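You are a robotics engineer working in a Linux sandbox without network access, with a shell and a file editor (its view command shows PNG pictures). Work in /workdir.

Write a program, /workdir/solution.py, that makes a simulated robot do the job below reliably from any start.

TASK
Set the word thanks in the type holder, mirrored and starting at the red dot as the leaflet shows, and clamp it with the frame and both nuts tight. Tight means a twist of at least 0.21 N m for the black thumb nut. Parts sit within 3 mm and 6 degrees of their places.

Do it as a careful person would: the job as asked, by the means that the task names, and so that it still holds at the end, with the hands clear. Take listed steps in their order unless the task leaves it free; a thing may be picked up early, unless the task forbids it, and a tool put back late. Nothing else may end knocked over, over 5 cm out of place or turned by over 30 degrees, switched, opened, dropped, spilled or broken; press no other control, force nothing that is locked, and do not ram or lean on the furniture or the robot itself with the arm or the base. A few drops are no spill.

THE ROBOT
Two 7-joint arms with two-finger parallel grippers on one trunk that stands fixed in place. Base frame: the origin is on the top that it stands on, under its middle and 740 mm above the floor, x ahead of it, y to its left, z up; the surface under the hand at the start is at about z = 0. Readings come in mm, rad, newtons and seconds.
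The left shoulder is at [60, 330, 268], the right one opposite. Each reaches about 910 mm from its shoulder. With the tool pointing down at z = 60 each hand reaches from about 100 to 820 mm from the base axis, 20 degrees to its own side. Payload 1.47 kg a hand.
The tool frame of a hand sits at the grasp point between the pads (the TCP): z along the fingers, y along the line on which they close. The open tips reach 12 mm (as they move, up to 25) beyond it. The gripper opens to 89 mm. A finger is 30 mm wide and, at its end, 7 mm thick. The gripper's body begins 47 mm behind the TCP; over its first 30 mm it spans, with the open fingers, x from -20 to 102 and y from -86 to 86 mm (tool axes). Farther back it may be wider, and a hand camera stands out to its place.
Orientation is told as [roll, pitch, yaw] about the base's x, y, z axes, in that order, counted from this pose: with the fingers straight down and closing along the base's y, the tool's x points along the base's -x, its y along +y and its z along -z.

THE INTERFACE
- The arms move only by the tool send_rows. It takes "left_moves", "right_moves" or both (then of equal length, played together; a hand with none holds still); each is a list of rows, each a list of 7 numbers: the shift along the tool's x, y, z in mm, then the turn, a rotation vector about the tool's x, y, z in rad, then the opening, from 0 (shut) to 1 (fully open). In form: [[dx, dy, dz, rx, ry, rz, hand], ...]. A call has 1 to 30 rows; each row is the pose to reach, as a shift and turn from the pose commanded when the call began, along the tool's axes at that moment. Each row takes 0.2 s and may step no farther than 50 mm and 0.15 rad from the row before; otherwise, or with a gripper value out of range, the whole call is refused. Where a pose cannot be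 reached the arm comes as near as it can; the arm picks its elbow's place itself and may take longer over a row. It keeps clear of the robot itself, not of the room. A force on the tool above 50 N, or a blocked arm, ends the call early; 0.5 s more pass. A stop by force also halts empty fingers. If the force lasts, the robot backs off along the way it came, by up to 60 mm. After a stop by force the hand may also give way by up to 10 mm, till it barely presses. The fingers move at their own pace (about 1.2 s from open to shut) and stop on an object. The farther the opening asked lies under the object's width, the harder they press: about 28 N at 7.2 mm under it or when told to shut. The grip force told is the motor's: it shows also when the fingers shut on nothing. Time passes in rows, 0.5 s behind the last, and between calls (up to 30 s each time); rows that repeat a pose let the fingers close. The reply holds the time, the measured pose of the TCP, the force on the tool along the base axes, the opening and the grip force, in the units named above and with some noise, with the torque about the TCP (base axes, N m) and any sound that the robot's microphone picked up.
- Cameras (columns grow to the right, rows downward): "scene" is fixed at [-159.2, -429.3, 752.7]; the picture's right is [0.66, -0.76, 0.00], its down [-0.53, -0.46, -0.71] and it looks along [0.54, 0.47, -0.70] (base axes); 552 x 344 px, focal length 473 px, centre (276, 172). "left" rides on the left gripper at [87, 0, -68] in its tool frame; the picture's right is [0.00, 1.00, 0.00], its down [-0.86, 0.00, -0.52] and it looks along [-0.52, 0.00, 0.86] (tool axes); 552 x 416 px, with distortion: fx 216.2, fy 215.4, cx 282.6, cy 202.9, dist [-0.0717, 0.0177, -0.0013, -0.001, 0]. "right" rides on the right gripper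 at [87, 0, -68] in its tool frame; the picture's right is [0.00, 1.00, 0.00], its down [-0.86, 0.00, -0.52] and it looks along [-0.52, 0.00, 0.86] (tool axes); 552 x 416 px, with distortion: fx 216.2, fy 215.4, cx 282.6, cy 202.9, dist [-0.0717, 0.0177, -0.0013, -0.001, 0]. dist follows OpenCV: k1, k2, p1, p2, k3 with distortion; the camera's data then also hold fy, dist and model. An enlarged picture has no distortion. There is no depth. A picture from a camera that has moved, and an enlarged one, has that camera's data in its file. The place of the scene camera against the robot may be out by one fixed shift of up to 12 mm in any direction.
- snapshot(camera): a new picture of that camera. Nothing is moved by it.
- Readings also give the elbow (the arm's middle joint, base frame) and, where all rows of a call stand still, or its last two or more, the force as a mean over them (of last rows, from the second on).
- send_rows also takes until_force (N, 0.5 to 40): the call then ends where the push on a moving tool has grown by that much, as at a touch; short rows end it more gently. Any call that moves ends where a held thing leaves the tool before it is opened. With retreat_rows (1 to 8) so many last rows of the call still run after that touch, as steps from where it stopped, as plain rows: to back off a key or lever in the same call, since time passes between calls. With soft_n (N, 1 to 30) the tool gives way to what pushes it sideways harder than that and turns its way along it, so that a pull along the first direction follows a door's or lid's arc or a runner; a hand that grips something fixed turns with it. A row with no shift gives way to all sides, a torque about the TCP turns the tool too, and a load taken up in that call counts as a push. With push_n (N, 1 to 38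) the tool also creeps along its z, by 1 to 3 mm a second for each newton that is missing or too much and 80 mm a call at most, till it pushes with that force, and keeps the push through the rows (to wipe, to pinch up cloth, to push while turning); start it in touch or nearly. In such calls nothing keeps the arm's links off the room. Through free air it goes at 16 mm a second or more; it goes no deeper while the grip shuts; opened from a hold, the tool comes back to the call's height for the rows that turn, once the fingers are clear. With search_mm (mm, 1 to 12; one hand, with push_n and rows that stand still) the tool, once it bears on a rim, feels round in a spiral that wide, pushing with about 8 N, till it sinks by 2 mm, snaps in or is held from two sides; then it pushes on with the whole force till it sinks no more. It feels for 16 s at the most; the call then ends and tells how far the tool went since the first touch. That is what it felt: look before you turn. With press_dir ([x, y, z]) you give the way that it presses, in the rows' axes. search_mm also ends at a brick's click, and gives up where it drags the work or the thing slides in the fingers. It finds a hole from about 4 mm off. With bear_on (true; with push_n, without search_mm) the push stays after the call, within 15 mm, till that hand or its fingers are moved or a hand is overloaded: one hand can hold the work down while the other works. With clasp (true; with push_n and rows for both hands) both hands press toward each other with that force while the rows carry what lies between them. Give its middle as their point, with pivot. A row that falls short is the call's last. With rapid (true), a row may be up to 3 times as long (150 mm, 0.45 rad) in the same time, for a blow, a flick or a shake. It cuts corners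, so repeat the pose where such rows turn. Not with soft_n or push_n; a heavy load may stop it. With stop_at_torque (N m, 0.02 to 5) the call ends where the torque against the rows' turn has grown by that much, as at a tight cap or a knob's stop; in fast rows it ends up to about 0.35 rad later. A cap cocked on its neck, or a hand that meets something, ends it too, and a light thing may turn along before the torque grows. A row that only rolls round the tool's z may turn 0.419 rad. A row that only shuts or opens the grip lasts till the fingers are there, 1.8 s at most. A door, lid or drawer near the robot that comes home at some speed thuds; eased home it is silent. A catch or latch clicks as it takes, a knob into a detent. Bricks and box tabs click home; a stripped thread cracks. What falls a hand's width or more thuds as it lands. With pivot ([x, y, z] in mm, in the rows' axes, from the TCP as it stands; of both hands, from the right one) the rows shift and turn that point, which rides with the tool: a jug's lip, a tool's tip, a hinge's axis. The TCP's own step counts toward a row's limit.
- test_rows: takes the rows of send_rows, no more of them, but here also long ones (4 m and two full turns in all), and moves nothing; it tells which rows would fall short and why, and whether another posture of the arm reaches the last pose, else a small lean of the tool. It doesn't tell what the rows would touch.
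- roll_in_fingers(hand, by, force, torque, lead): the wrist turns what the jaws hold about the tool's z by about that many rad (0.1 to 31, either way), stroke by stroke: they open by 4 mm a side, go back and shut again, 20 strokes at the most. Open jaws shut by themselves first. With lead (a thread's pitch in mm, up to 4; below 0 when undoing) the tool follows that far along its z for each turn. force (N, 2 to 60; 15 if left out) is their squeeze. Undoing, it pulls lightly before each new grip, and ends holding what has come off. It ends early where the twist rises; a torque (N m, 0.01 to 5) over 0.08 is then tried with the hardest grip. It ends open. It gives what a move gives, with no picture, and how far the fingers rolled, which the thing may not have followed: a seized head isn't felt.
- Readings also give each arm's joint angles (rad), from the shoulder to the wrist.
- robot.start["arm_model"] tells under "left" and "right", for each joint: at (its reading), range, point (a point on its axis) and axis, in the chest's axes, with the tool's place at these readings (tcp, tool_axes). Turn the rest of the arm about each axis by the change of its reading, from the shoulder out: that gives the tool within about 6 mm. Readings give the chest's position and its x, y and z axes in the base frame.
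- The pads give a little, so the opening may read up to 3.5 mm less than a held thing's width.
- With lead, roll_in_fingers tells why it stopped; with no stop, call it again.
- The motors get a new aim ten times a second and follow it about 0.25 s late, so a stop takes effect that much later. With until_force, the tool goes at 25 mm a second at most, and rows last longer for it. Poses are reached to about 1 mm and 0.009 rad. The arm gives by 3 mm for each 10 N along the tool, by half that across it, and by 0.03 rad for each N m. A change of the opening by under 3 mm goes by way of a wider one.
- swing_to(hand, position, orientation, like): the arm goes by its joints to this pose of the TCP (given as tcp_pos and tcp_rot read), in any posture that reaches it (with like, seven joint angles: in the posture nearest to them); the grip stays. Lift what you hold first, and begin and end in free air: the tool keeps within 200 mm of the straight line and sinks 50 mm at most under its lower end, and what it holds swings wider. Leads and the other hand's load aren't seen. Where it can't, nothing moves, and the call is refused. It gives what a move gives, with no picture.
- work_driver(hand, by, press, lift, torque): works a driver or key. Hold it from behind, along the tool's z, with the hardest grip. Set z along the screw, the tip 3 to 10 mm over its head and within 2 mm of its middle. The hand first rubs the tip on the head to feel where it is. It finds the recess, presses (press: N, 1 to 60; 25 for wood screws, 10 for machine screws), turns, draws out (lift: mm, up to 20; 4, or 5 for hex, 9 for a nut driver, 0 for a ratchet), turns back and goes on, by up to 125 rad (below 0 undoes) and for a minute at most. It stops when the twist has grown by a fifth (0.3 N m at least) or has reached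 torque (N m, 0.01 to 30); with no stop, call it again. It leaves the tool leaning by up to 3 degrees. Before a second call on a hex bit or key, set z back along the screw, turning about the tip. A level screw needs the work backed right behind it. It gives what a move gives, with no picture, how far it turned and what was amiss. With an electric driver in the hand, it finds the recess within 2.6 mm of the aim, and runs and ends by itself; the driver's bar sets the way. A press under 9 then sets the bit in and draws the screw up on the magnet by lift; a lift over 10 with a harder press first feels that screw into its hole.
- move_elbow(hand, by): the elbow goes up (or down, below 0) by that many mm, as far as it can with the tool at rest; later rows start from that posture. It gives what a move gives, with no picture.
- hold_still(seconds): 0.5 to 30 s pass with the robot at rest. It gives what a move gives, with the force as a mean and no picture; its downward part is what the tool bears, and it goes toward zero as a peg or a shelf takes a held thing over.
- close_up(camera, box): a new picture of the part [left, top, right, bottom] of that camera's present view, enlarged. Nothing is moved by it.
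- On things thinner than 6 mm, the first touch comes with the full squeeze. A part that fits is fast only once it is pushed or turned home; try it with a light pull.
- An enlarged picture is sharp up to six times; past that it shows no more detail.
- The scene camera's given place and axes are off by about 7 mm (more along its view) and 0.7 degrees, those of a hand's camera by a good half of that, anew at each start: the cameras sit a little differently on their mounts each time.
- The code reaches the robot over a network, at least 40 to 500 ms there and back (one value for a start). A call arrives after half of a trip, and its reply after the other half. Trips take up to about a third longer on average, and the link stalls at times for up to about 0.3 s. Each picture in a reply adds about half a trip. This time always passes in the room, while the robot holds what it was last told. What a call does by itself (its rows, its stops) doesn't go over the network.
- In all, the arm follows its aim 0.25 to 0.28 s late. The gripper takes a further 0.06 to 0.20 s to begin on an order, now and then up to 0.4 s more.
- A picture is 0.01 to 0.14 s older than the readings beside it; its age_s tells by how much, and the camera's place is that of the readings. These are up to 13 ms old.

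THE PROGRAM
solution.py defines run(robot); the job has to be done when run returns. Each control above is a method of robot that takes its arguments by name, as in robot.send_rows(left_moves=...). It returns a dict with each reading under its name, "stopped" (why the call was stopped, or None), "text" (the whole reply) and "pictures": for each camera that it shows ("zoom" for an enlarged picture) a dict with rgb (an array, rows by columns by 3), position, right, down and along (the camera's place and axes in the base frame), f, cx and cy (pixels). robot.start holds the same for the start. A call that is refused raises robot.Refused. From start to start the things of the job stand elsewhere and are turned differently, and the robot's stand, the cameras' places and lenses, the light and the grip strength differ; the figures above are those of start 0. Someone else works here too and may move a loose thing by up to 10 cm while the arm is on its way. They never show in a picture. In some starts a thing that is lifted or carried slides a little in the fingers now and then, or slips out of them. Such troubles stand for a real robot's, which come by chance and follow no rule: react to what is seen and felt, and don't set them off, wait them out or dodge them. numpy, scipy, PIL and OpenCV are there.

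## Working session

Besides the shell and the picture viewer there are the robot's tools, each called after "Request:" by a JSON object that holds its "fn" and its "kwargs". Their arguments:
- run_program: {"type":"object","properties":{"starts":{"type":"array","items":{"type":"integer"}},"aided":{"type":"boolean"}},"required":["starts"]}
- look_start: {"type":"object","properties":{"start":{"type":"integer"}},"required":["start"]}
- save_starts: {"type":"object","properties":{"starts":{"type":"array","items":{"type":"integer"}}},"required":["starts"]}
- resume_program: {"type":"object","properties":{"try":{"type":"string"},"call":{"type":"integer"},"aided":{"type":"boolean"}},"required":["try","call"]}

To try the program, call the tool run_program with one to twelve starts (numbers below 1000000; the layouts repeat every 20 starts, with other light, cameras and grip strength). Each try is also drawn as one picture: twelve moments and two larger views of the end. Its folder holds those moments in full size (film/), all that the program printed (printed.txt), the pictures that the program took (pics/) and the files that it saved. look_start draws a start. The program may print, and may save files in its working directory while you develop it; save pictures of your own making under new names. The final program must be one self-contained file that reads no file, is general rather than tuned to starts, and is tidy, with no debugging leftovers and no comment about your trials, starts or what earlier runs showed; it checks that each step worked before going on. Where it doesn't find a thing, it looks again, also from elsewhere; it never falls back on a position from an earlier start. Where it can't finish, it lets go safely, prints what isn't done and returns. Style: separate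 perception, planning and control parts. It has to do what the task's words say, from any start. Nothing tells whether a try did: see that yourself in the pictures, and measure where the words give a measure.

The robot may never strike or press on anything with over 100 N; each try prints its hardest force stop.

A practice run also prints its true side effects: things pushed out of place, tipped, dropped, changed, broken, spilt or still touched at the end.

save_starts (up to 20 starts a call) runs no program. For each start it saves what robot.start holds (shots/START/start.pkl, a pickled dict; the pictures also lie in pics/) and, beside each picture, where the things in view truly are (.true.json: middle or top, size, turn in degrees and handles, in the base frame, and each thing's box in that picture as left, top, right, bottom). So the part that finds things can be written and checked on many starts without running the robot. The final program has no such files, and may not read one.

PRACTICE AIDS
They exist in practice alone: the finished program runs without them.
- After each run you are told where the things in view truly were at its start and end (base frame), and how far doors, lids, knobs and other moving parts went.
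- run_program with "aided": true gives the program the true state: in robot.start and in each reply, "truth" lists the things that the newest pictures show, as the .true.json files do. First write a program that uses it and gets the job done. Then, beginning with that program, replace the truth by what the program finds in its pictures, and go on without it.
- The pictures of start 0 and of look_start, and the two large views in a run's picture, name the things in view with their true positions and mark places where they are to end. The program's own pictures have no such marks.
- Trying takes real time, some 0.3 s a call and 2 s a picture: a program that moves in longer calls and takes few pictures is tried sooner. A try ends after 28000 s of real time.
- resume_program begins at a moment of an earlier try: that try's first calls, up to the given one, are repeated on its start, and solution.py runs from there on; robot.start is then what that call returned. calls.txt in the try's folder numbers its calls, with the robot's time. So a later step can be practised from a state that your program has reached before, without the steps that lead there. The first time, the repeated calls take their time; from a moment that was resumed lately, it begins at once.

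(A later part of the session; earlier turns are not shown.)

```bash
cd /workdir; cat src/b_shapes.py
```

```text
# ======================================================================================
# The shapes of the parts and of the hand
# ======================================================================================

class Solid:
    """A convex prism over a counter-clockwise polygon."""

    def __init__(self, polygon, bottom, top):
        sides = unit(np.roll(polygon, -1, 0) - polygon)[:, ::-1] * (1, -1)
        self.normals = np.r_[at_height(sides, 0), [UP, -UP]]
        self.offsets = np.r_[(sides * polygon).sum(1), top, -bottom]
        self.corners = np.r_[at_height(polygon, bottom), at_height(polygon, top)]

    def placed(self, pose):
        solid = copy.copy(self)
        solid.normals, solid.corners = self.normals @ pose[:3, :3].T, moved(pose, self.corners)
        solid.offsets = self.offsets + solid.normals @ pose[:3, 3]
        return solid

    def distance(self, points):
        return (points @ self.normals.T - self.offsets).max(-1)

    def hides(self, points, eye, margin):
        """Which of the points cannot be seen from the eye."""
        rates = (eye - points) @ self.normals.T
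        crossings = (self.offsets + margin - points @ self.normals.T) / np.where(rates == 0, 1e-9, rates)
        enters = np.where(rates < 0, crossings, 0).max(1).clip(0)
        return enters < np.where(rates >= 0, crossings, 1).min(1).clip(max=1)

    def cloud(self):
        """Points on the solid's skin."""
        spacing = np.clip(np.ptp(self.corners, axis=0).max() / 8, 4, 12)
        spans = zip(self.corners.min(0), self.corners.max(0))
        points = grid(*(np.linspace(a, b, int((b - a) / spacing) + 2) for a, b in spans))
        return np.r_[self.corners, points[abs(self.distance(points) + 1) < 1.01]]


def grid(*axes):
    return np.stack(np.meshgrid(*axes, indexing="ij"), -1).reshape(-1, len(axes)).astype(float)


def at_height(points, z):
    return np.c_[points, np.full(len(points), float(z))]


def rectangle(half_x, half_y, x=0.0, y=0.0):
    return np.array([(-1, -1), (1, -1), (1, 1), (-1, 1)]) * (half_x, half_y) + (x, y)


def ring(radius, sides, x=0.0, y=0.0):
    angles = (np.arange(sides) + 0.5) * 2 * np.pi / sides
    return np.c_[x + radius * np.cos(angles), y + radius * np.sin(angles)]


def edge(start, end, spacing, outward=UP, rounding=0.0, crease=1.0):
    """Samples of an edge: place, direction, outward diagonal, radius of its rounding and
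    its weight where it shows as a crease rather than as an outline."""
    start, end = np.array(start, float), np.array(end, float)
    count = max(1, round(length(end - start) / spacing))
    places = start + (np.arange(count)[:, None] + 0.8) / (count + 0.6) * (end - start)
    return np.c_[places, np.tile(np.r_[unit(end - start), outward, rounding, crease], (count, 1))]


def rim(polygon, z, spacings, rounding=0.0, crease=1.0, facing=1):
    """The edges round a level face; a clockwise polygon is a hole."""
    corners = at_height(polygon, z)
    return np.vstack([edge(a, b, spacing, unit(np.cross(unit(b - a), UP) + facing * UP), rounding, crease)
                      for a, b, spacing in zip(corners, np.roll(corners, -1, 0), np.resize(spacings, len(corners)))])


def uprights(polygon, bottom, top, spacing, rounding=0.0, crease=0.3):
    outward = unit(unit(polygon - np.roll(polygon, 1, 0)) + unit(polygon - np.roll(polygon, -1, 0)))
    return np.vstack([edge((*corner, bottom), (*corner, top), spacing, (*out, 0), rounding, crease)
                      for corner, out in zip(polygon, outward)])


class Shape:
    """A part in its own frame: solids, edges to fit, dabs of colour (name, places, normal)
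    and the number of turns about z in which it looks the same."""

    def __init__(self, name, solids, edges=(), dabs=(), symmetry=1):
        self.name, self.solids, self.dabs, self.symmetry = name, solids, dabs, symmetry
        self.edges = np.vstack([np.zeros((0, 11)), *edges])
        corners = np.vstack([solid.corners for solid in solids] or [self.edges[:, :3]])
        self.corners = grid(*zip(corners.min(0), corners.max(0)))
        self.middle = self.corners.mean(0)
        self.radius = length(self.corners[0] - self.middle)

    @cached_property
    def cloud(self):
        return np.vstack([solid.cloud() for solid in self.solids])


@dataclass(eq=False)
class Part:
    """A shape at a pose."""

    shape: Shape
    pose: np.ndarray

    @property
    def middle(self):
        return moved(self.pose, self.shape.middle)

    @property
    def corners(self):
        return moved(self.pose, self.shape.corners)

    @property
    def cloud(self):
        return moved(self.pose, self.shape.cloud)

    @property
    def lowest(self):
        return self.cloud[:, 2].min()

    def distance(self, points):
        local = moved(inverse(self.pose), points)
        return np.min([solid.distance(local) for solid in self.shape.solids], 0)

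    def hides(self, points, eye, margin):
        back = inverse(self.pose)
        points, eye = moved(back, points), moved(back, eye)
        return np.any([solid.hides(points, eye, margin) for solid in self.shape.solids], 0)

    def carried(self, motion):
        return Part(self.shape, motion @ self.pose)

    def twins(self):
        """The same part in each of its equivalent poses."""
        return [Part(self.shape, self.pose @ yaw) for yaw in yaws(360 / self.shape.symmetry)]


def most_like(pose, parts):
    """The part that is turned the least from a pose."""
    return min(parts, key=lambda part: apart(part.pose, pose)[1])


def clearance(body, obstacles):
    """The least distance of a body from the table and the obstacles, up to 30 mm."""
    points = body.cloud
    least = min(30.0, points[:, 2].min())
    for obstacle in obstacles:
        close = points[length(points - obstacle.middle) < obstacle.shape.radius + 30]
        least = obstacle.distance(close).min(initial=least)
    return least


def joined(name, parts):
    """One shape made of several parts."""
    edges = []
    for part in parts:
        places, along, outward, rest = np.split(part.shape.edges, (3, 6, 9), 1)
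        edges.append(np.c_[moved(part.pose, places), along @ part.pose[:3, :3].T, outward @ part.pose[:3, :3].T, rest])
    return Shape(name, [solid.placed(part.pose) for part in parts for solid in part.shape.solids], edges)


# A type: x across the letter, y toward the letter's top, z from its foot to its face.
WORD = "THANKS"
TYPE_WIDTH = dict(T=18.0, H=24.0, A=22.5, N=21.0, K=19.5, S=16.5)
TYPE_DEPTH, TYPE_HEIGHT, LETTER_HEIGHT = 22.0, 34.0, 35.2
FOOT_DEPTH, FOOT_HEIGHT = 32.0, 12.0
STROKE_RADIUS = 1.39
S_BOW = [(-4.1, 5.9), (-2.3, 7.3), (0, 7.75), (2.4, 7.25), (4.1, 5.8), (4.7, 3.8), (3.95, 1.8), (2, 0.45)]
STROKES = dict(
    T=[[(-6.5, 7.7), (6.5, 7.7)], [(0, 7.7), (0, -7.7)]],
    H=[[(-8.5, -7.7), (-8.5, 7.7)], [(8.5, -7.7), (8.5, 7.7)], [(-8.5, 0), (8.5, 0)]],
    A=[[(-7.7, -7.7), (0, 7.7), (7.7, -7.7)], [(-5, -2.4), (5, -2.4)]],
    N=[[(-7, 7.7), (-7, -7.7), (7, 7.7), (7, -7.7)]],
    K=[[(6.25, 7.7), (6.25, -7.7)], [(6.25, -1.4), (-6.25, 7.7)], [(1.9, 1.8), (-6.25, -7.7)]],
    S=[S_BOW + [(-x, -y) for x, y in S_BOW[::-1]]])


def type_shape(letter):
    half = TYPE_WIDTH[letter] / 2
    body, foot = rectangle(half, TYPE_DEPTH / 2), rectangle(half, FOOT_DEPTH / 2)
    strokes = [at_height(np.array(pair), LETTER_HEIGHT)
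               for line in STROKES[letter] for pair in zip(line, line[1:])]

    def off_strokes(points):
        return np.min([length((points - a - np.outer(((points - a) @ (b - a) / length(b - a) ** 2)
                                                     .clip(0, 1), b - a))[:, :2]) for a, b in strokes], 0)

    outline = np.vstack([edge(a + side, b + side, 1.2) for a, b in strokes
                         for side in np.outer((-1, 1), np.cross(unit(b - a), UP)) * STROKE_RADIUS])
    face = grid(np.arange(1.2 - half, half - 1, 1.2), np.arange(-9.6, 10, 1.2), [LETTER_HEIGHT])
    dabs = [("cream", face[off_strokes(face) < 0.8], UP),
            ("black", face[off_strokes(face) > 2.4][::2] - (0, 0, 0.6), UP),
            ("brass", grid((-6, -2, 2, 6), np.arange(-14, 15, 4), [0]), -UP)]
    for side in (-1, 1):
        dabs += [("brass", grid([side * half], (-8, -3, 3, 8), np.arange(3, 32, 4)), (side, 0, 0)),
                 ("brass", grid((-6, -2, 2, 6), [side * TYPE_DEPTH / 2], (16, 21, 26, 31)), (0, side, 0))]
    edges = [outline[off_strokes(outline[:, :3]) > STROKE_RADIUS - 0.1],
             rim(body, TYPE_HEIGHT, 2, 0.5), uprights(body, FOOT_HEIGHT, TYPE_HEIGHT, 2, 0.5),
             rim(foot, FOOT_HEIGHT, 2, 0.5, 0.3), uprights(foot, 0, FOOT_HEIGHT, 2, 0.5),
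             rim(foot, 0, 2, 0.5, 0.3, facing=-1)]
    return Shape(f"letter {letter}", [Solid(body, 0, TYPE_HEIGHT), Solid(foot, 0, FOOT_HEIGHT)], edges, dabs,
                 symmetry=2 if letter in "HNS" else 1)


# The holder: x toward the end with the red dot, y toward the letters' tops, z from its underside.
PLATE_TOP, WALL_TOP, BOSS_TOP, STUD_TOP, STUD_X = 12.0, 20.0, 24.0, 43.0, 100.0
RED_DOT = np.array([52.3, -26.0, 12.3])
POCKET_LENGTH = 123.1


def holder_shape():
    edges = [rim(rectangle(119.5, 29.5), PLATE_TOP, 4), rim(rectangle(67.2, 21.2), WALL_TOP, 4),
             rim(rectangle(63.3, 18), WALL_TOP, 2.5), rim(rectangle(POCKET_LENGTH / 2, 16.25)[::-1], WALL_TOP - 1.75, 3, crease=0.3)]
    solids = [Solid(rectangle(120, 30), 0, PLATE_TOP)]
    for side in (-1, 1):
        x = side * STUD_X
        edges += [rim(ring(11.65, 36, x), BOSS_TOP, 3), rim(ring(2, 24, x), STUD_TOP, 3)]
        solids += [Solid(ring(12, 12, x), 0, BOSS_TOP), Solid(ring(3.2, 8, x), 0, STUD_TOP),
                   Solid(rectangle(67.5, 1.6, y=side * 19.9), 0, WALL_TOP),
                   Solid(rectangle(1.95, 21.5, x=side * 65.55), 0, WALL_TOP)]
    return Shape("holder", solids, edges, [("steel", grid(np.arange(-80, 81, 10), (-26, 26), [PLATE_TOP]), UP)])


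FRAME_WIDTH, FRAME_HEIGHT = 44.0, 5.0


def frame_shape():
    outer, window = rectangle(118, FRAME_WIDTH / 2), rectangle(62.8, 12)[::-1]
    edges, solids = [], []
    for polygon in (outer, window, ring(3.7, 60, -STUD_X)[::-1], ring(3.7, 60, STUD_X)[::-1]):
        edges += [rim(polygon, FRAME_HEIGHT, (4, 0.6), 0.4, 0.3), rim(polygon, 0, (4, 0.6), 0.4, 0.2, facing=-1)]
    for side in (-1, 1):
        solids += [Solid(rectangle(118, 5, y=side * 17), 0, FRAME_HEIGHT),
                   Solid(rectangle(27.6, 22, x=side * 90.4), 0, FRAME_HEIGHT)]
    ends = np.outer((-1, 1), (64.8, 94.3, 105.7, 116)).ravel()
    dabs = [("blue", grid(np.arange(-110, 111, 20), (-17, 17), [FRAME_HEIGHT]), UP),
            ("blue", grid(ends, (-1.5, -0.5, 0.5, 1.5), [FRAME_HEIGHT]), UP)]
    return Shape("frame", solids, edges, dabs, symmetry=2)


NUT_FLATS, NUT_HEIGHT = 27.1, 14.0
THREAD_LENGTH, THREAD_PITCH = 6.0, 1.0  # above its thread a nut slides freely on the stud


def nut_shape():
    outer = ring(NUT_FLATS / 2 / np.cos(np.pi / 12), 12)
    edges = [rim(outer, NUT_HEIGHT, 1.5, 0.8, 0.4), uprights(outer, 4, NUT_HEIGHT - 1, 1.5, crease=0),
             rim(ring(3.3, 12)[::-1], NUT_HEIGHT - 0.3, 2, crease=0.7), rim(outer, 3, 2, 0.8, 0.4, facing=-1)]
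    dabs = [("black", at_height(ring(9, 12), z), normal) for z, normal in ((0, -UP), (NUT_HEIGHT, UP))]
    dabs += [("black", np.array([(*corner, 7.0)]), unit(np.r_[corner, 0])) for corner in outer]
    return Shape("nut", [Solid(outer, 0, NUT_HEIGHT)], edges, dabs, symmetry=12)


BOARD_HALF, BOARD_TOP, RAIL_TOP = np.array([145.0, 300.0]), 8.0, 18.0


def board_shape():
    outline = rectangle(*BOARD_HALF)
    return Shape("board", [Solid(outline, 0, BOARD_TOP)], [rim(outline, BOARD_TOP, 8)])


def surroundings_shape():
    """Round the board: the frame's rails, the leaflet, two walls and the wall shelves."""
    leaflet = Solid(rectangle(60, 310, x=60), -50, 290).placed(shift(x=158) @ turn("y", 18))
    solids = [leaflet, Solid(rectangle(50, 900, x=410), 0, 900), Solid(rectangle(900, 50, y=-670), 0, 900)]
    for side in (-1, 1):
        solids += [Solid(rectangle(37, 6, 85, side * 60), 0, RAIL_TOP),
                   Solid(rectangle(140, 200, 240, side * 525), 310, 520)]
    return Shape("surroundings", solids)


TYPES = {letter: type_shape(letter) for letter in WORD}
HOLDER, FRAME, NUT = holder_shape(), frame_shape(), nut_shape()
BOARD, SURROUNDINGS = board_shape(), surroundings_shape()

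# Where the parts belong, in the holder's frame.
ROW_LENGTH = sum(TYPE_WIDTH.values())
LETTER_SEATS = [Part(TYPES[letter], shift(ROW_LENGTH / 2 - end + TYPE_WIDTH[letter] / 2, 0, PLATE_TOP))
                for letter, end in zip(WORD, np.cumsum([TYPE_WIDTH[letter] for letter in WORD]))]
FRAME_SEAT = Part(FRAME, shift(z=BOSS_TOP))
NUT_SEATS = [Part(NUT, shift(side * STUD_X, 0, BOSS_TOP + FRAME_HEIGHT)) for side in (1, -1)]
SEATS = [*LETTER_SEATS, FRAME_SEAT, *NUT_SEATS]

FULL_GAP, FINGER_HALF = 89.0, 16.0
FINGER_GAPS = (0, 22, 44.7, 66.6, 88.8)


def tip_reach(gap):
    """How far the finger tips stand beyond the TCP."""
    return float(np.interp(gap, FINGER_GAPS, (24.02, 24.85, 23.19, 19.12, 11.86)))


def finger_outline(gap):
    """The edges of the fingers that the hand's own camera sees against the background."""
    pad, tip = gap / 2 + np.interp(gap, FINGER_GAPS, (-0.92, 0.24, 0.53, 0.71, 0.81)), tip_reach(gap)
    lines = [((14.93, 2.7, 1.27), (14.93, 6.3, 1.27), 0.4), ((14.93, 6.97, 2.3), (14.93, 6.97, 13), 1),
             ((-11, 0, 0), (11, 0, 0), 1.5), ((-15.99, 0, 6), (-15.99, 0, 35), 1.5)]
    if gap < 30:
        lines += [((6.65, 10, 10.32), (6.65, 13, 10.32), 0.4), ((6.65, 14.09, 11.3), (6.65, 14.09, 25), 1.2)]
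    return Shape("fingers", [], [edge(*[(x, side * (pad + out), tip - back) for x, out, back in ends], spacing)
                                 for *ends, spacing in lines for side in (-1, 1)])


@lru_cache(maxsize=None)
def gripper_shape(gap):
    """The fingers, their links and the gripper's body, in the tool's frame."""
    tip = tip_reach(gap)
    blocks = [(FINGER_HALF, 0, 7.5, 0, 44), (8, 7, 15, 10, 44), (15, 5, 23, 32, 58), (15, 1, 32, 52, 70),
              (15, -5, 42, 62, 100)]
    solids = [Solid(rectangle(half, (far - near) / 2, y=side * (gap + near + far) / 2), tip - top, tip - end)
              for half, near, far, end, top in blocks for side in (-1, 1)]
    solids += [Solid(rectangle(20, 45), -77, -47), Solid(ring(1, 8) * (45, 60), -160, -77)]
    return Shape("gripper", solids)


@lru_cache(maxsize=None)
def hand_shape(gap):
    """The gripper with its camera and the wrist."""
    solids = [Solid(rectangle(36, 23, x=78), -105, -72), Solid(rectangle(3, 23, x=103), -72, -55),
              Solid(ring(48, 8), -310, -160)]
    return Shape("hand", gripper_shape(gap).solids + solids)


def stand_shape(shoulders):
    """The trunk and the arms' columns."""
    solids = [Solid(ring(58, 12), 0, 100), Solid(rectangle(45, 22, x=45), 95, 122), Solid(ring(25, 8), 0, 900)]
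    for x, y, z in shoulders:
        solids += [Solid(ring(70, 16, x + 10, y), 0, 50), Solid(ring(56, 12, x, y), 0, z + 50)]
    return Shape("stand", solids)
```

```bash
cd /workdir; cat src/c_see.py
```

```text
# ======================================================================================
# Perception
# ======================================================================================

NOMINAL_MOUNT = shift(86.6, 0, -68.2) @ turn("y", -31.143) @ turn("z", 90)
MOUNT_SPREAD = np.array([10, 10, 10, 0.01, 0.01, 0.01])
EDGE_NOISE = 0.4  # mm per sample, made generous because neighbouring samples err alike
SURE, LIKELY = 0.78, 0.5  # scores
UPRIGHT = 40  # degrees of tilt at most
WORK_MIDDLE = (300, 0)
FREE = np.array([20, 20, 20, 0.5, 0.5, 0.5])
SAME_LEVEL = np.array([20, 20, 0.1, 0.001, 0.001, 0.5])


class Camera:
    """A hand camera's true place on its tool, and the offset of its reported poses."""

    def __init__(self, picture):
        self.lens = np.array([[picture["f"], 0, picture["cx"]],
                              [0, picture.get("fy", picture["f"]), picture["cy"]], [0, 0, 1]])
        self.distortion = np.array(picture.get("dist", np.zeros(5)), float)
        self.size = np.array(picture["rgb"].shape[1::-1])
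        self.mount = NOMINAL_MOUNT
        self.offset = np.eye(4)
        self.pairs = []

    def compare(self, reported, measured):
        """Takes in the tool's pose as a picture tells it and as the arm tells it."""
        self.pairs.append((reported, measured))
        axes = spin(np.mean([to_step(b @ inverse(a))[3:] for a, b in self.pairs], 0))
        self.offset = rigid(axes, np.mean([b[:3, 3] - axes @ a[:3, 3] for a, b in self.pairs], 0))

    def box(self, tool, points, margin):
        """The part of the plain picture that shows these points with a margin (mm)."""
        local = moved(inverse(tool @ self.mount), points)
        local[:, 2] = local[:, 2].clip(20)
        rays = at_height((local[:, :2] / local[:, 2:]).clip(-1.5, 1.5), 1)
        pixels = cv2.projectPoints(rays, np.zeros(3), np.zeros(3), self.lens, self.distortion)[0][:, 0]
        border = margin * self.lens[0, 0] / local[:, 2:]
        low = (pixels - border).min(0).clip(0, self.size - 40)
        high = (pixels + border).max(0).clip(low + 40, self.size)
        return [int(value) for value in (*low, *high)]


class View:
    """An enlarged picture of a hand camera."""

    def __init__(self, picture, camera, gap):
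        self.camera, self.gap = camera, gap
        self.focal, self.centre = picture["f"], np.array([picture["cx"], picture["cy"]])
        axes = Rotation.from_matrix(np.transpose([picture[key] for key in ("right", "down", "along")]))
        self.reported_tool = rigid(axes.as_matrix(), picture["position"]) @ inverse(NOMINAL_MOUNT)
        self.colours = cv2.GaussianBlur(picture["rgb"].astype(np.float32), (0, 0), 0.8)
        self.brightness = float(np.percentile(self.colours[::4, ::4, 0], 80))
        self.shades = np.log(self.colours + 0.15 * self.brightness + 1)
        self.size = np.array(self.colours.shape[1::-1])

    @property
    def tool(self):
        return self.camera.offset @ self.reported_tool

    @property
    def pose(self):
        return self.tool @ self.camera.mount

    @property
    def eye(self):
        return self.pose[:3, 3]

    def pixels(self, points):
        local = moved(inverse(self.pose), points)
        return local[..., :2] / local[..., 2:].clip(1) * self.focal + self.centre

    def inside(self, pixels):
        return ((pixels > 3) & (pixels < self.size - 4)).all(-1)

    def shows(self, points, others=(), margin=0.5):
        """Which points lie in the picture, hidden neither by the hand nor by other parts."""
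        seen, eye = self.inside(self.pixels(points)), self.eye
        for part in (Part(gripper_shape(round(self.gap)), self.tool), *others):
            seen &= ~part.hides(points, eye, margin)
        return seen


def sample(image, pixels):
    pixels = pixels.astype(np.float32)
    return cv2.remap(image, pixels[..., 0], pixels[..., 1], cv2.INTER_LINEAR, borderMode=cv2.BORDER_REPLICATE)


def ramp(values, zero, one):
    return np.clip((values - zero) / (one - zero), 0, 1)


def likeness(colour, rgb, brightness):
    """From 0 to 1, how much pixels look like one of the parts' colours."""
    red, green, blue = np.moveaxis(rgb + 2.0, -1, 0)
    if colour == "brass":
        glare = ramp(red / min(brightness, 220), 1.0, 1.1)
        return np.maximum(glare, ramp(blue / red, 0.58, 0.38) * ramp(green / red, 0.35, 0.5))
    if colour == "black":
        return ramp(np.maximum(red, blue) / brightness, 0.65, 0.45) * ramp(blue / red, 0.35, 0.55)
    if colour == "cream":
        return ramp(red / brightness, 0.5, 0.7) * ramp(blue / red, 0.3, 0.45)
    if colour == "blue":
        return ramp(blue / red, 1.05, 1.25)
    if colour == "red":
        return ramp(green / red, 0.72, 0.55) * ramp(blue / green, 0.6, 0.8)
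    return ramp(blue / red, 0.7, 0.85) * ramp(blue / red, 1.45, 1.25)


def colour_score(view, part, others=()):
    """The share of a part's visible skin that has its colours."""
    if not part.shape.dabs:
        return 1.0
    eye, values = view.eye, [np.zeros(1)]
    for colour, places, normal in part.shape.dabs:
        points = moved(part.pose, places)
        if unit(eye - points.mean(0)) @ part.pose[:3, :3] @ normal > 0.3:
            points = points[view.shows(points, others) & ~part.hides(points, eye, -0.1)]
            if len(points):
                values.append(likeness(colour, sample(view.colours, view.pixels(points)[None])[0], view.brightness))
    return float(np.concatenate(values).mean())


def facing_edges(part, eye):
    """Places, directions and weights of the edges that a part shows to an eye (own frame)."""
    edges, eye = part.shape.edges, moved(inverse(part.pose), eye)
    places, along, outward = edges[:, :3], edges[:, 3:6], edges[:, 6:9]
    across = np.cross(along, unit(places - eye))
    weights, across = length(across), unit(across)
    agreement = (across * outward).sum(1)
    outline = abs(agreement) > np.where(edges[:, 10] > 0, 0.707, 0.96)
    weights = weights * np.where(outline, 1, edges[:, 10])
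    for solid in part.shape.solids:
        weights[solid.hides(places, eye, -0.03)] = 0
    bulge = np.where(outline[:, None], across * np.sign(agreement)[:, None], outward)
    places = places + edges[:, 9:10] * (bulge - np.sqrt(2) * outward)
    keep = weights > 0.1
    return places[keep], along[keep], weights[keep]


class Matches:
    """For each visible edge sample of a part, the nearby edge in a view, as a plane of sight."""

    LEAST_CONTRAST = 0.02

    def __init__(self, view, part, others, reach):
        places, along, weights = facing_edges(part, view.eye)
        points = moved(part.pose, places)
        seen = view.shows(points, others) if part.shape.solids else view.inside(view.pixels(points))
        self.view, self.places, self.expected = view, places[seen], weights[seen]
        self.weights, self.planes, self.pixel = np.zeros(0), np.zeros((0, 3)), 1.0
        if not seen.any():
            return
        pixels = view.pixels(points[seen])
        tangents = unit(view.pixels(moved(part.pose, self.places + 0.1 * along[seen])) - pixels)
        normals = tangents[:, ::-1] * (1, -1)
        self.pixel = moved(inverse(view.pose), points[seen])[:, 2].mean() / view.focal
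        offsets, contrast = self.strongest_steps(pixels, tangents, normals, max(2.0, reach / self.pixel))
        rays = at_height((pixels + offsets[:, None] * normals - view.centre) / view.focal, 1)
        self.planes = unit(np.cross(rays, at_height(tangents, 0)))
        self.weights = self.expected * ramp(contrast, self.LEAST_CONTRAST, 2.5 * self.LEAST_CONTRAST)

    def strongest_steps(self, pixels, tangents, normals, reach):
        steps = 0.5 * np.arange(-int(2 * reach) - 2, int(2 * reach) + 3)
        lines = pixels[:, None] + steps[None, :, None] * normals[:, None]
        profiles = np.mean([sample(self.view.colours, lines + k * tangents[:, None]) for k in (-2, 0, 2)], 0)
        profiles /= profiles.mean(1, keepdims=True) + 0.15 * self.view.brightness + 1
        slopes = length(profiles[:, 2:] - profiles[:, :-2])
        before, here, after, steps = slopes[:, :-2], slopes[:, 1:-1], slopes[:, 2:], steps[2:-2]
        merit = np.sqrt(here) * (here > before) * (here >= after) * np.exp(-(steps / reach) ** 2)
        best = np.arange(len(pixels)), merit.argmax(1)
        bend = before[best] - 2 * here[best] + after[best] - 1e-9
        fraction = (0.5 * (before[best] - after[best]) / bend).clip(-1, 1)
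        return steps[best[1]] + 0.5 * fraction, here[best] * (merit[best] > 0)

    def misses(self, pose):
        """How far each sample lies off its plane, and how that changes with the pose."""
        relative = inverse(self.view.pose) @ pose
        planes = self.planes @ relative[:3, :3]
        return (moved(relative, self.places) * self.planes).sum(1), np.c_[planes, np.cross(self.places, planes)]

    def share(self, pose):
        """The share of the expected edges that is found in place."""
        close = ramp(abs(self.misses(pose)[0]) / max(0.3, self.pixel), 1.5, 0.8)
        return float(self.weights @ close / (self.expected.sum() + 3))


def align(start, sights, reaches, spread, others=()):
    """The pose near a start that lays the shape of each (view, shape) onto its edges."""
    pose, stiffness = start, (EDGE_NOISE / np.asarray(spread)) ** 2
    for reach in reaches:
        found = [Matches(view, Part(shape, pose), others, reach) for view, shape in sights]
        for _ in range(4):
            curvature, pull = np.diag(stiffness), stiffness * to_step(inverse(start) @ pose)
            for matches in found:
                misses, slopes = matches.misses(pose)
                scale = max(0.15, reach / 3, 0.5 * matches.pixel)
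                weights = matches.weights / (1 + (misses / scale) ** 2) / max(1, 2.5 * matches.pixel) ** 2
                curvature += slopes.T * weights @ slopes
                pull += slopes.T @ (weights * misses)
            pose = pose @ from_step(-np.linalg.solve(curvature, pull))
    return pose


def fit(part, views, reaches=(2, 1.5, 1.2, 0.7, 0.4), spread=FREE, others=()):
    return Part(part.shape, align(part.pose, [(view, part.shape) for view in views], reaches, spread, others))


def score(part, views, others=()):
    """From 0 to 1, how well a part's edges and colours agree with the views."""
    return float(np.mean([Matches(view, part, others, 0.6).share(part.pose) * colour_score(view, part, others)
                          for view in views]))


def edge_maps(view, centre, half, cell, bins):
    """For each direction, how strong an edge the view shows over a level square."""
    steps = np.arange(-half, half + 1) * cell
    pixels = view.pixels(grid(steps, steps, [0]) + centre).reshape(len(steps), len(steps), 2)
    blur = 0.4 * cell * view.focal / length(view.eye - centre)
    flat = sample(cv2.GaussianBlur(view.shades, (0, 0), blur), pixels)
    along_x, along_y = (cv2.Sobel(flat, -1, *order) / 8 for order in ((0, 1), (1, 0)))
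    doubled = ((along_x + 1j * along_y) ** 2).sum(-1)
    strength, phase = view.inside(pixels) * abs(doubled) / (abs(doubled) + 0.04 ** 2), np.angle(doubled)
    return np.float32([cv2.GaussianBlur(strength * (np.cos(phase - 2 * np.pi * k / bins).clip(0) ** 2 - 0.15),
                                        (0, 0), 0.8) for k in range(bins)])


def sweep(views, guesses, radius, cell, peaks=1):
    """Slides each guessed part over a level square; gives (merit, part) for its best places."""
    bins, slide = 12, int(radius / cell)
    centre = np.mean([guess.middle for guess in guesses], 0)
    stretch = np.clip(1.2 / unit(views[0].eye - centre)[2], 1.5, 4) if guesses[0].shape.radius < 30 else 1.5
    half = slide + int(stretch * guesses[0].shape.radius / cell) + 4
    windows = [np.lib.stride_tricks.sliding_window_view(edge_maps(view, centre, half, cell, bins),
                                                        (2 * slide + 1,) * 2, (1, 2)) for view in views]
    eyes, results = [view.eye for view in views], []
    for guess in guesses:
        merits = 0
        for eye, window in zip(eyes, windows):
            places, along, weights = (values[::2] for values in facing_edges(guess, eye))
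            rays = moved(guess.pose, np.array([places, places + 0.1 * along])) - eye
            spots, ahead = (rays * (centre[2] - eye[2]) / rays[..., 2:] + eye - centre)[..., :2]
            normal = np.arctan2(*(ahead - spots).T[::-1]) + np.pi / 2
            cells = (np.round(spots / cell).astype(int) + half - slide).clip(0, 2 * (half - slide))
            patches = window[np.round(normal / np.pi * bins).astype(int) % bins, cells[:, 0], cells[:, 1]]
            merits = merits + np.tensordot(np.float32(weights), patches, 1) / (weights.sum() + 10)
        for _ in range(peaks):
            row, column = np.unravel_index(merits.argmax(), merits.shape)
            results.append((float(merits.max()), guess.carried(shift((row - slide) * cell, (column - slide) * cell))))
            cv2.circle(merits, (int(column), int(row)), int(45 / cell), 0, -1)
    return results


def leaders(candidates, count):
    """The best of (merit, part), leaving out near copies."""
    chosen = []
    for _, part in sorted(candidates, key=lambda candidate: -candidate[0]):
        if not any(near(part.pose, other.pose, 8, 14) for other in chosen):
            chosen.append(part)
        if len(chosen) == count:
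            break
    return chosen


def calibrate(finger_views):
    """Finds the camera's place on its tool from views of the fingers."""
    view = finger_views[0]
    guesses = [Part(finger_outline(view.gap), shift(z=height) @ view.tool) for height in range(-12, 13, 2)]
    fingers = leaders(sweep([view], guesses, 16, 0.4), 1)[0]
    sights = [(view, finger_outline(view.gap)) for view in finger_views]
    view.camera.mount = inverse(align(fingers.pose, sights, (1, 1, 0.6, 0.4), MOUNT_SPREAD)) @ view.pose


def best_of(parts, views, others=()):
    """(score, part) for the part that agrees best with the views."""
    return max(((score(part, views, others), part) for part in parts), key=lambda pair: pair[0])


def find_board(views):
    guesses = [Part(BOARD, shift(*WORK_MIDDLE) @ turn("z", yaw)) for yaw in range(-12, 13)]
    return best_of([fit(part, views, (6, 4, 3, 2), SAME_LEVEL) for part in leaders(sweep(views, guesses, 220, 4), 3)],
                   views)


def spot_bars(views, shape, first):
    """Likely places of the holder or the frame in wide views, level with a first pose and within half a turn of it."""
    guesses = [Part(shape, shift(*WORK_MIDDLE) @ first @ yaw) for yaw in yaws(3, 180)]
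    parts = [fit(part, views, (4, 3, 2), SAME_LEVEL) for part in leaders(sweep(views, guesses, 300, 3, 3), 8)]
    return sorted(parts, key=lambda part: -score(part, views))


def top_view(view, height):
    """Points 2 mm apart at a height over the table, and their colours in a view."""
    points = grid(np.arange(0, 640, 2), np.arange(-640, 640, 2), [height]).reshape(320, 640, 3)
    return points, sample(np.uint8(view.colours), view.pixels(points))


def spot_blue_bars(view, known):
    """Level frames laid over the largest blue patches of a wide view."""
    points, flat = top_view(view, 25)
    blue = likeness("blue", flat, view.brightness) > 0.9
    blue[blue] = view.shows(points[blue], known, 4)
    blue = cv2.morphologyEx(np.uint8(blue), cv2.MORPH_OPEN, np.ones((3, 3)))
    patches = blue * cv2.connectedComponents(cv2.dilate(blue, np.ones((15, 15))))[1]
    for patch, size in Counter(patches[patches > 0]).most_common(2):
        middle, sides, yaw = cv2.minAreaRect(np.float32(points[patches == patch, :2]))
        if size > 300:
            yield Part(FRAME, shift(*middle, 25 - FRAME_HEIGHT) @ turn("z", yaw + 90 * np.argmax(sides)))


def spot_small_things(view, known):
    """Places where a wide view shows a spot that stands out from the surface round it."""
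    points, flat = top_view(view, 18)
    ratio = np.log((flat + 12.0) / (cv2.medianBlur(flat, 51) + 12.0))
    spots = (ratio[..., 2] < -0.6) | (ratio[..., 2] - ratio[..., 0] < -0.35)
    spots = cv2.morphologyEx(np.uint8(spots), cv2.MORPH_CLOSE, np.ones((5, 5)))
    spots[spots > 0] = view.shows(points[spots > 0], known, 4)
    share = cv2.GaussianBlur(np.float32(cv2.morphologyEx(spots, cv2.MORPH_OPEN, np.ones((5, 5)))), (0, 0), 5)
    peaks = (share == cv2.dilate(share, np.ones((15, 15)))) & (share > 0.2)
    return points[peaks][np.argsort(-share[peaks])]


def rested(shape, attitude, place, floor):
    """A part in an attitude with its middle over a place and its lowest corner on the floor."""
    pose = attitude @ shift(*-shape.middle)
    return Part(shape, shift(*place[:2], floor - Part(shape, pose).lowest) @ pose)


def upright_attitudes(shape):
    return yaws(10, 360 / shape.symmetry)


def fallen_attitudes(shape):
    if shape is NUT:
        return [yaw @ turn("x", 90) for yaw in yaws(10)] + [yaw @ turn("x", 180) for yaw in yaws(10, 30)]
    falls = [turn("y", 90), turn("x", 103), turn("x", 180), turn("y", -90), turn("x", -103)]
    return [yaw @ fall for fall in falls[:3 if shape.symmetry == 2 else 5] for yaw in yaws(10)]


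def leaning_attitudes(shape):
    """The attitudes in which a part may lie on another or lean against it."""
    rolls = np.arange(0, 181 if shape.symmetry > 1 else 360, 22.5)
    leans = [turn("x", roll) for roll in rolls]
    if shape is not NUT:
        leans += [lean for roll in rolls if roll % 180 for lean in (turn("y", roll), turn("y", 90) @ turn("z", roll))]
    return [yaw @ lean for lean in leans for yaw in yaws(12)]


def brink(board, place):
    """The point of the board's upper edge next to a place, with x pointing off the board."""
    sides = [board.pose @ turn("z", 90 * k) @ shift(BOARD_HALF[k % 2], 0, BOARD_TOP) for k in range(4)]
    side = max(sides, key=lambda side: moved(inverse(side), place)[0])
    return side @ shift(y=moved(inverse(side), place)[1])


def beyond_board(board, place):
    return moved(inverse(brink(board, place)), place)[0]


def tipped(part, board):
    """A part that stands level with the board's top, tipped over its edge down to the table."""
    hinge = brink(board, part.middle)
    points = moved(inverse(hinge) @ part.pose, part.shape.cloud)
    lean = np.degrees(np.arcsin(BOARD_TOP / points[points[:, 2] < 0.5, 0].max(initial=2 * BOARD_TOP)))
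    return Part(part.shape, hinge @ turn("y", lean) @ inverse(hinge) @ part.pose)


def ways_to_rest(shape, attitude, place, board):
    beyond = beyond_board(board, place)
    ways = [rested(shape, attitude, place, BOARD_TOP * (beyond < 5))]
    if -12 < beyond < 30:
        ways += [tipped(rested(shape, attitude, moved(brink(board, place), (out, 0, 0)), BOARD_TOP), board)
                 for out in (1, 9)]
    return ways


def best_match(views, guesses, radius, others=(), spread=FREE):
    """(score, part) for the best of the guesses after sliding and fitting them."""
    cell = min(1.0, 0.5 + guesses[0].shape.radius / 100)
    parts = leaders(sweep(views, guesses, radius, cell), 3 + len(guesses) // 200)
    parts = [fit(part, views, spread=spread, others=others) for part in parts]
    if guesses[0].shape is FRAME:  # few edges tell its place along its length
        parts += [fit(Part(FRAME, parts[0].pose @ shift(x)), views, (1, 0.7, 0.4), spread, others) for x in range(-5, 6)]
    return best_of(parts, views, others)


def turned_about(part, degrees):
    """The part turned about its own z by each of the angles."""
    return [Part(part.shape, part.pose @ turn("z", yaw)) for yaw in degrees]


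def settle_holder(views, rough, board, others=()):
    """(score, part) for the holder near a rough place: on the board, on the table or leaning."""
    def rests(part):
        level = Part(part.shape, shift(*part.middle[:2], BOARD_TOP) @ heading(part.pose))
        drift = (level.middle - tipped(level, board).middle)[:2]
        return [level, tipped(level.carried(shift(*drift)), board), level.carried(shift(z=-BOARD_TOP))]

    found = []
    for way in range(1 if beyond_board(board, rough.middle) < -15 else 3):
        part = best_match(views, turned_about(rests(rough)[way], np.arange(-4, 5)), 10, others, SAME_LEVEL)[1]
        found.append(fit(rests(part)[way], views, (1.2, 0.7, 0.4), SAME_LEVEL, others))
    return best_of(found, views, others)


def dot_redness(view, holder):
    """How red the view is where the holder's dot should be."""
    points = moved(holder.pose, grid(np.arange(-2.5, 3), np.arange(-2.5, 3), [0]) + RED_DOT)
    return float(likeness("red", sample(view.colours, view.pixels(points)[None]), view.brightness).mean())


def grounded(part, eye, supports):
    """One view tells depth and tilt poorly. So a nearly level part is levelled, and a part is slid
    along the line of sight until it rests on a support or the table; None where it nowhere does."""
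    sight = part.middle - eye
    if tilt(part.pose) < 200 / part.shape.radius:
        part = Part(part.shape, shift(*part.middle) @ heading(part.pose) @ shift(*-part.shape.middle))
    shares = np.linspace(-1, 1, 101) * (4 / length(sight) if part.shape is FRAME else 0.05)
    sunk = np.array([clearance(part.carried(shift(*share * sight)), supports) < 0 for share in shares])
    contacts = shares[1:][sunk[1:] > sunk[:-1]]
    return part.carried(shift(*min(contacts, key=abs) * sight)) if len(contacts) else None


def small_guesses(place, eye, scene):
    """Rounds of guesses for a type or nut: upright, fallen, and then in any attitude on other things."""
    shapes = scene.unaccounted()
    for attitudes in (upright_attitudes, fallen_attitudes):
        yield [[way for attitude in attitudes(shape) for way in ways_to_rest(shape, attitude, place, scene.board)]
               for shape in shapes]
    spots = [eye + (place - eye) * (height - eye[2]) / (place - eye)[2] for height in (22, 50)]
    yield [[Part(shape, shift(*spot) @ attitude @ shift(*-shape.middle)) for attitude in leaning_attitudes(shape)]
           for shape in shapes[:3] for spot in spots]


def frame_guesses(rough):
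    """Rounds of guesses for the frame: much like a rough pose, and then leaning in any way."""
    yield [[guess.carried(shift(z=rise)) for guess in turned_about(rough, range(-3, 4)) for rise in (-5, 0, 5)]]
    leans = grid(np.arange(-9, 10, 3), np.arange(-12, 13, 4), np.arange(-60, 61, 15))
    yield [[Part(FRAME, shift(*rough.middle[:2], height) @ heading(rough.pose) @ turn("z", yaw) @ turn("y", pitch)
                 @ turn("x", roll)) for yaw, pitch, roll in leans] for height in (15, 30, 45)]


def recognise(view, rounds, scene):
    """(score, part) for the best match among rounds of guesses; it stops after a round with a sure one."""
    found = []
    for rank, groups in enumerate(rounds):
        for guesses in groups:
            quality, part = best_match([view], guesses, 18, scene.things())
            resting = grounded(part, view.eye, [scene.board, *scene.fixtures, *scene.things()])
            found.append((quality - 0.02 * rank ** 2 - 0.15 * (not resting), resting or part))
        if max(found, key=itemgetter(0))[0] > SURE - 0.06 * rank:
            break
    return max(found, key=itemgetter(0))


class Scene:
    """What is known of the things on the table."""

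    def __init__(self, shoulders):
        self.stand = Part(stand_shape(shoulders), np.eye(4))
        self.board = None
        self.holder = None  # with all that has been set in it
        self.seated = {}  # for each filled seat, the part in the holder's frame
        self.loose = []

    @property
    def fixtures(self):
        return [self.stand] + ([Part(SURROUNDINGS, self.board.pose)] if self.board else [])

    def things(self, but=None):
        return [part for part in (self.holder, *self.loose) if part not in (None, but)]

    def forget(self, part):
        self.loose = [other for other in self.loose if other is not part]

    def replace(self, part, new):
        self.forget(part)
        self.loose.append(new)
        return new

    def fill(self, seat, part):
        """Notes a part as sitting in a seat; with None, the seat as empty."""
        self.seated.pop(seat, None)
        if part:
            self.seated[seat] = part.carried(inverse(self.holder.pose))
        self.holder = Part(joined("holder", [Part(HOLDER, np.eye(4)), *self.seated.values()]), self.holder.pose)

    def count(self, shapes):
        return sum(part.shape in shapes for part in (*self.loose, *self.seated))

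    def unaccounted(self):
        """The small shapes that a newly seen thing may have. Only an upright letter is surely read."""
        read = [part.shape for part in (*self.loose, *self.seated) if tilt(part.pose) < UPRIGHT]
        return [NUT] * (self.count([NUT]) < 2) + [shape for shape in TYPES.values() if shape not in read]

    def contents(self):
        """The types and nuts in the holder."""
        return [part.carried(self.holder.pose) for part in self.seated.values() if part.shape is not FRAME]
```

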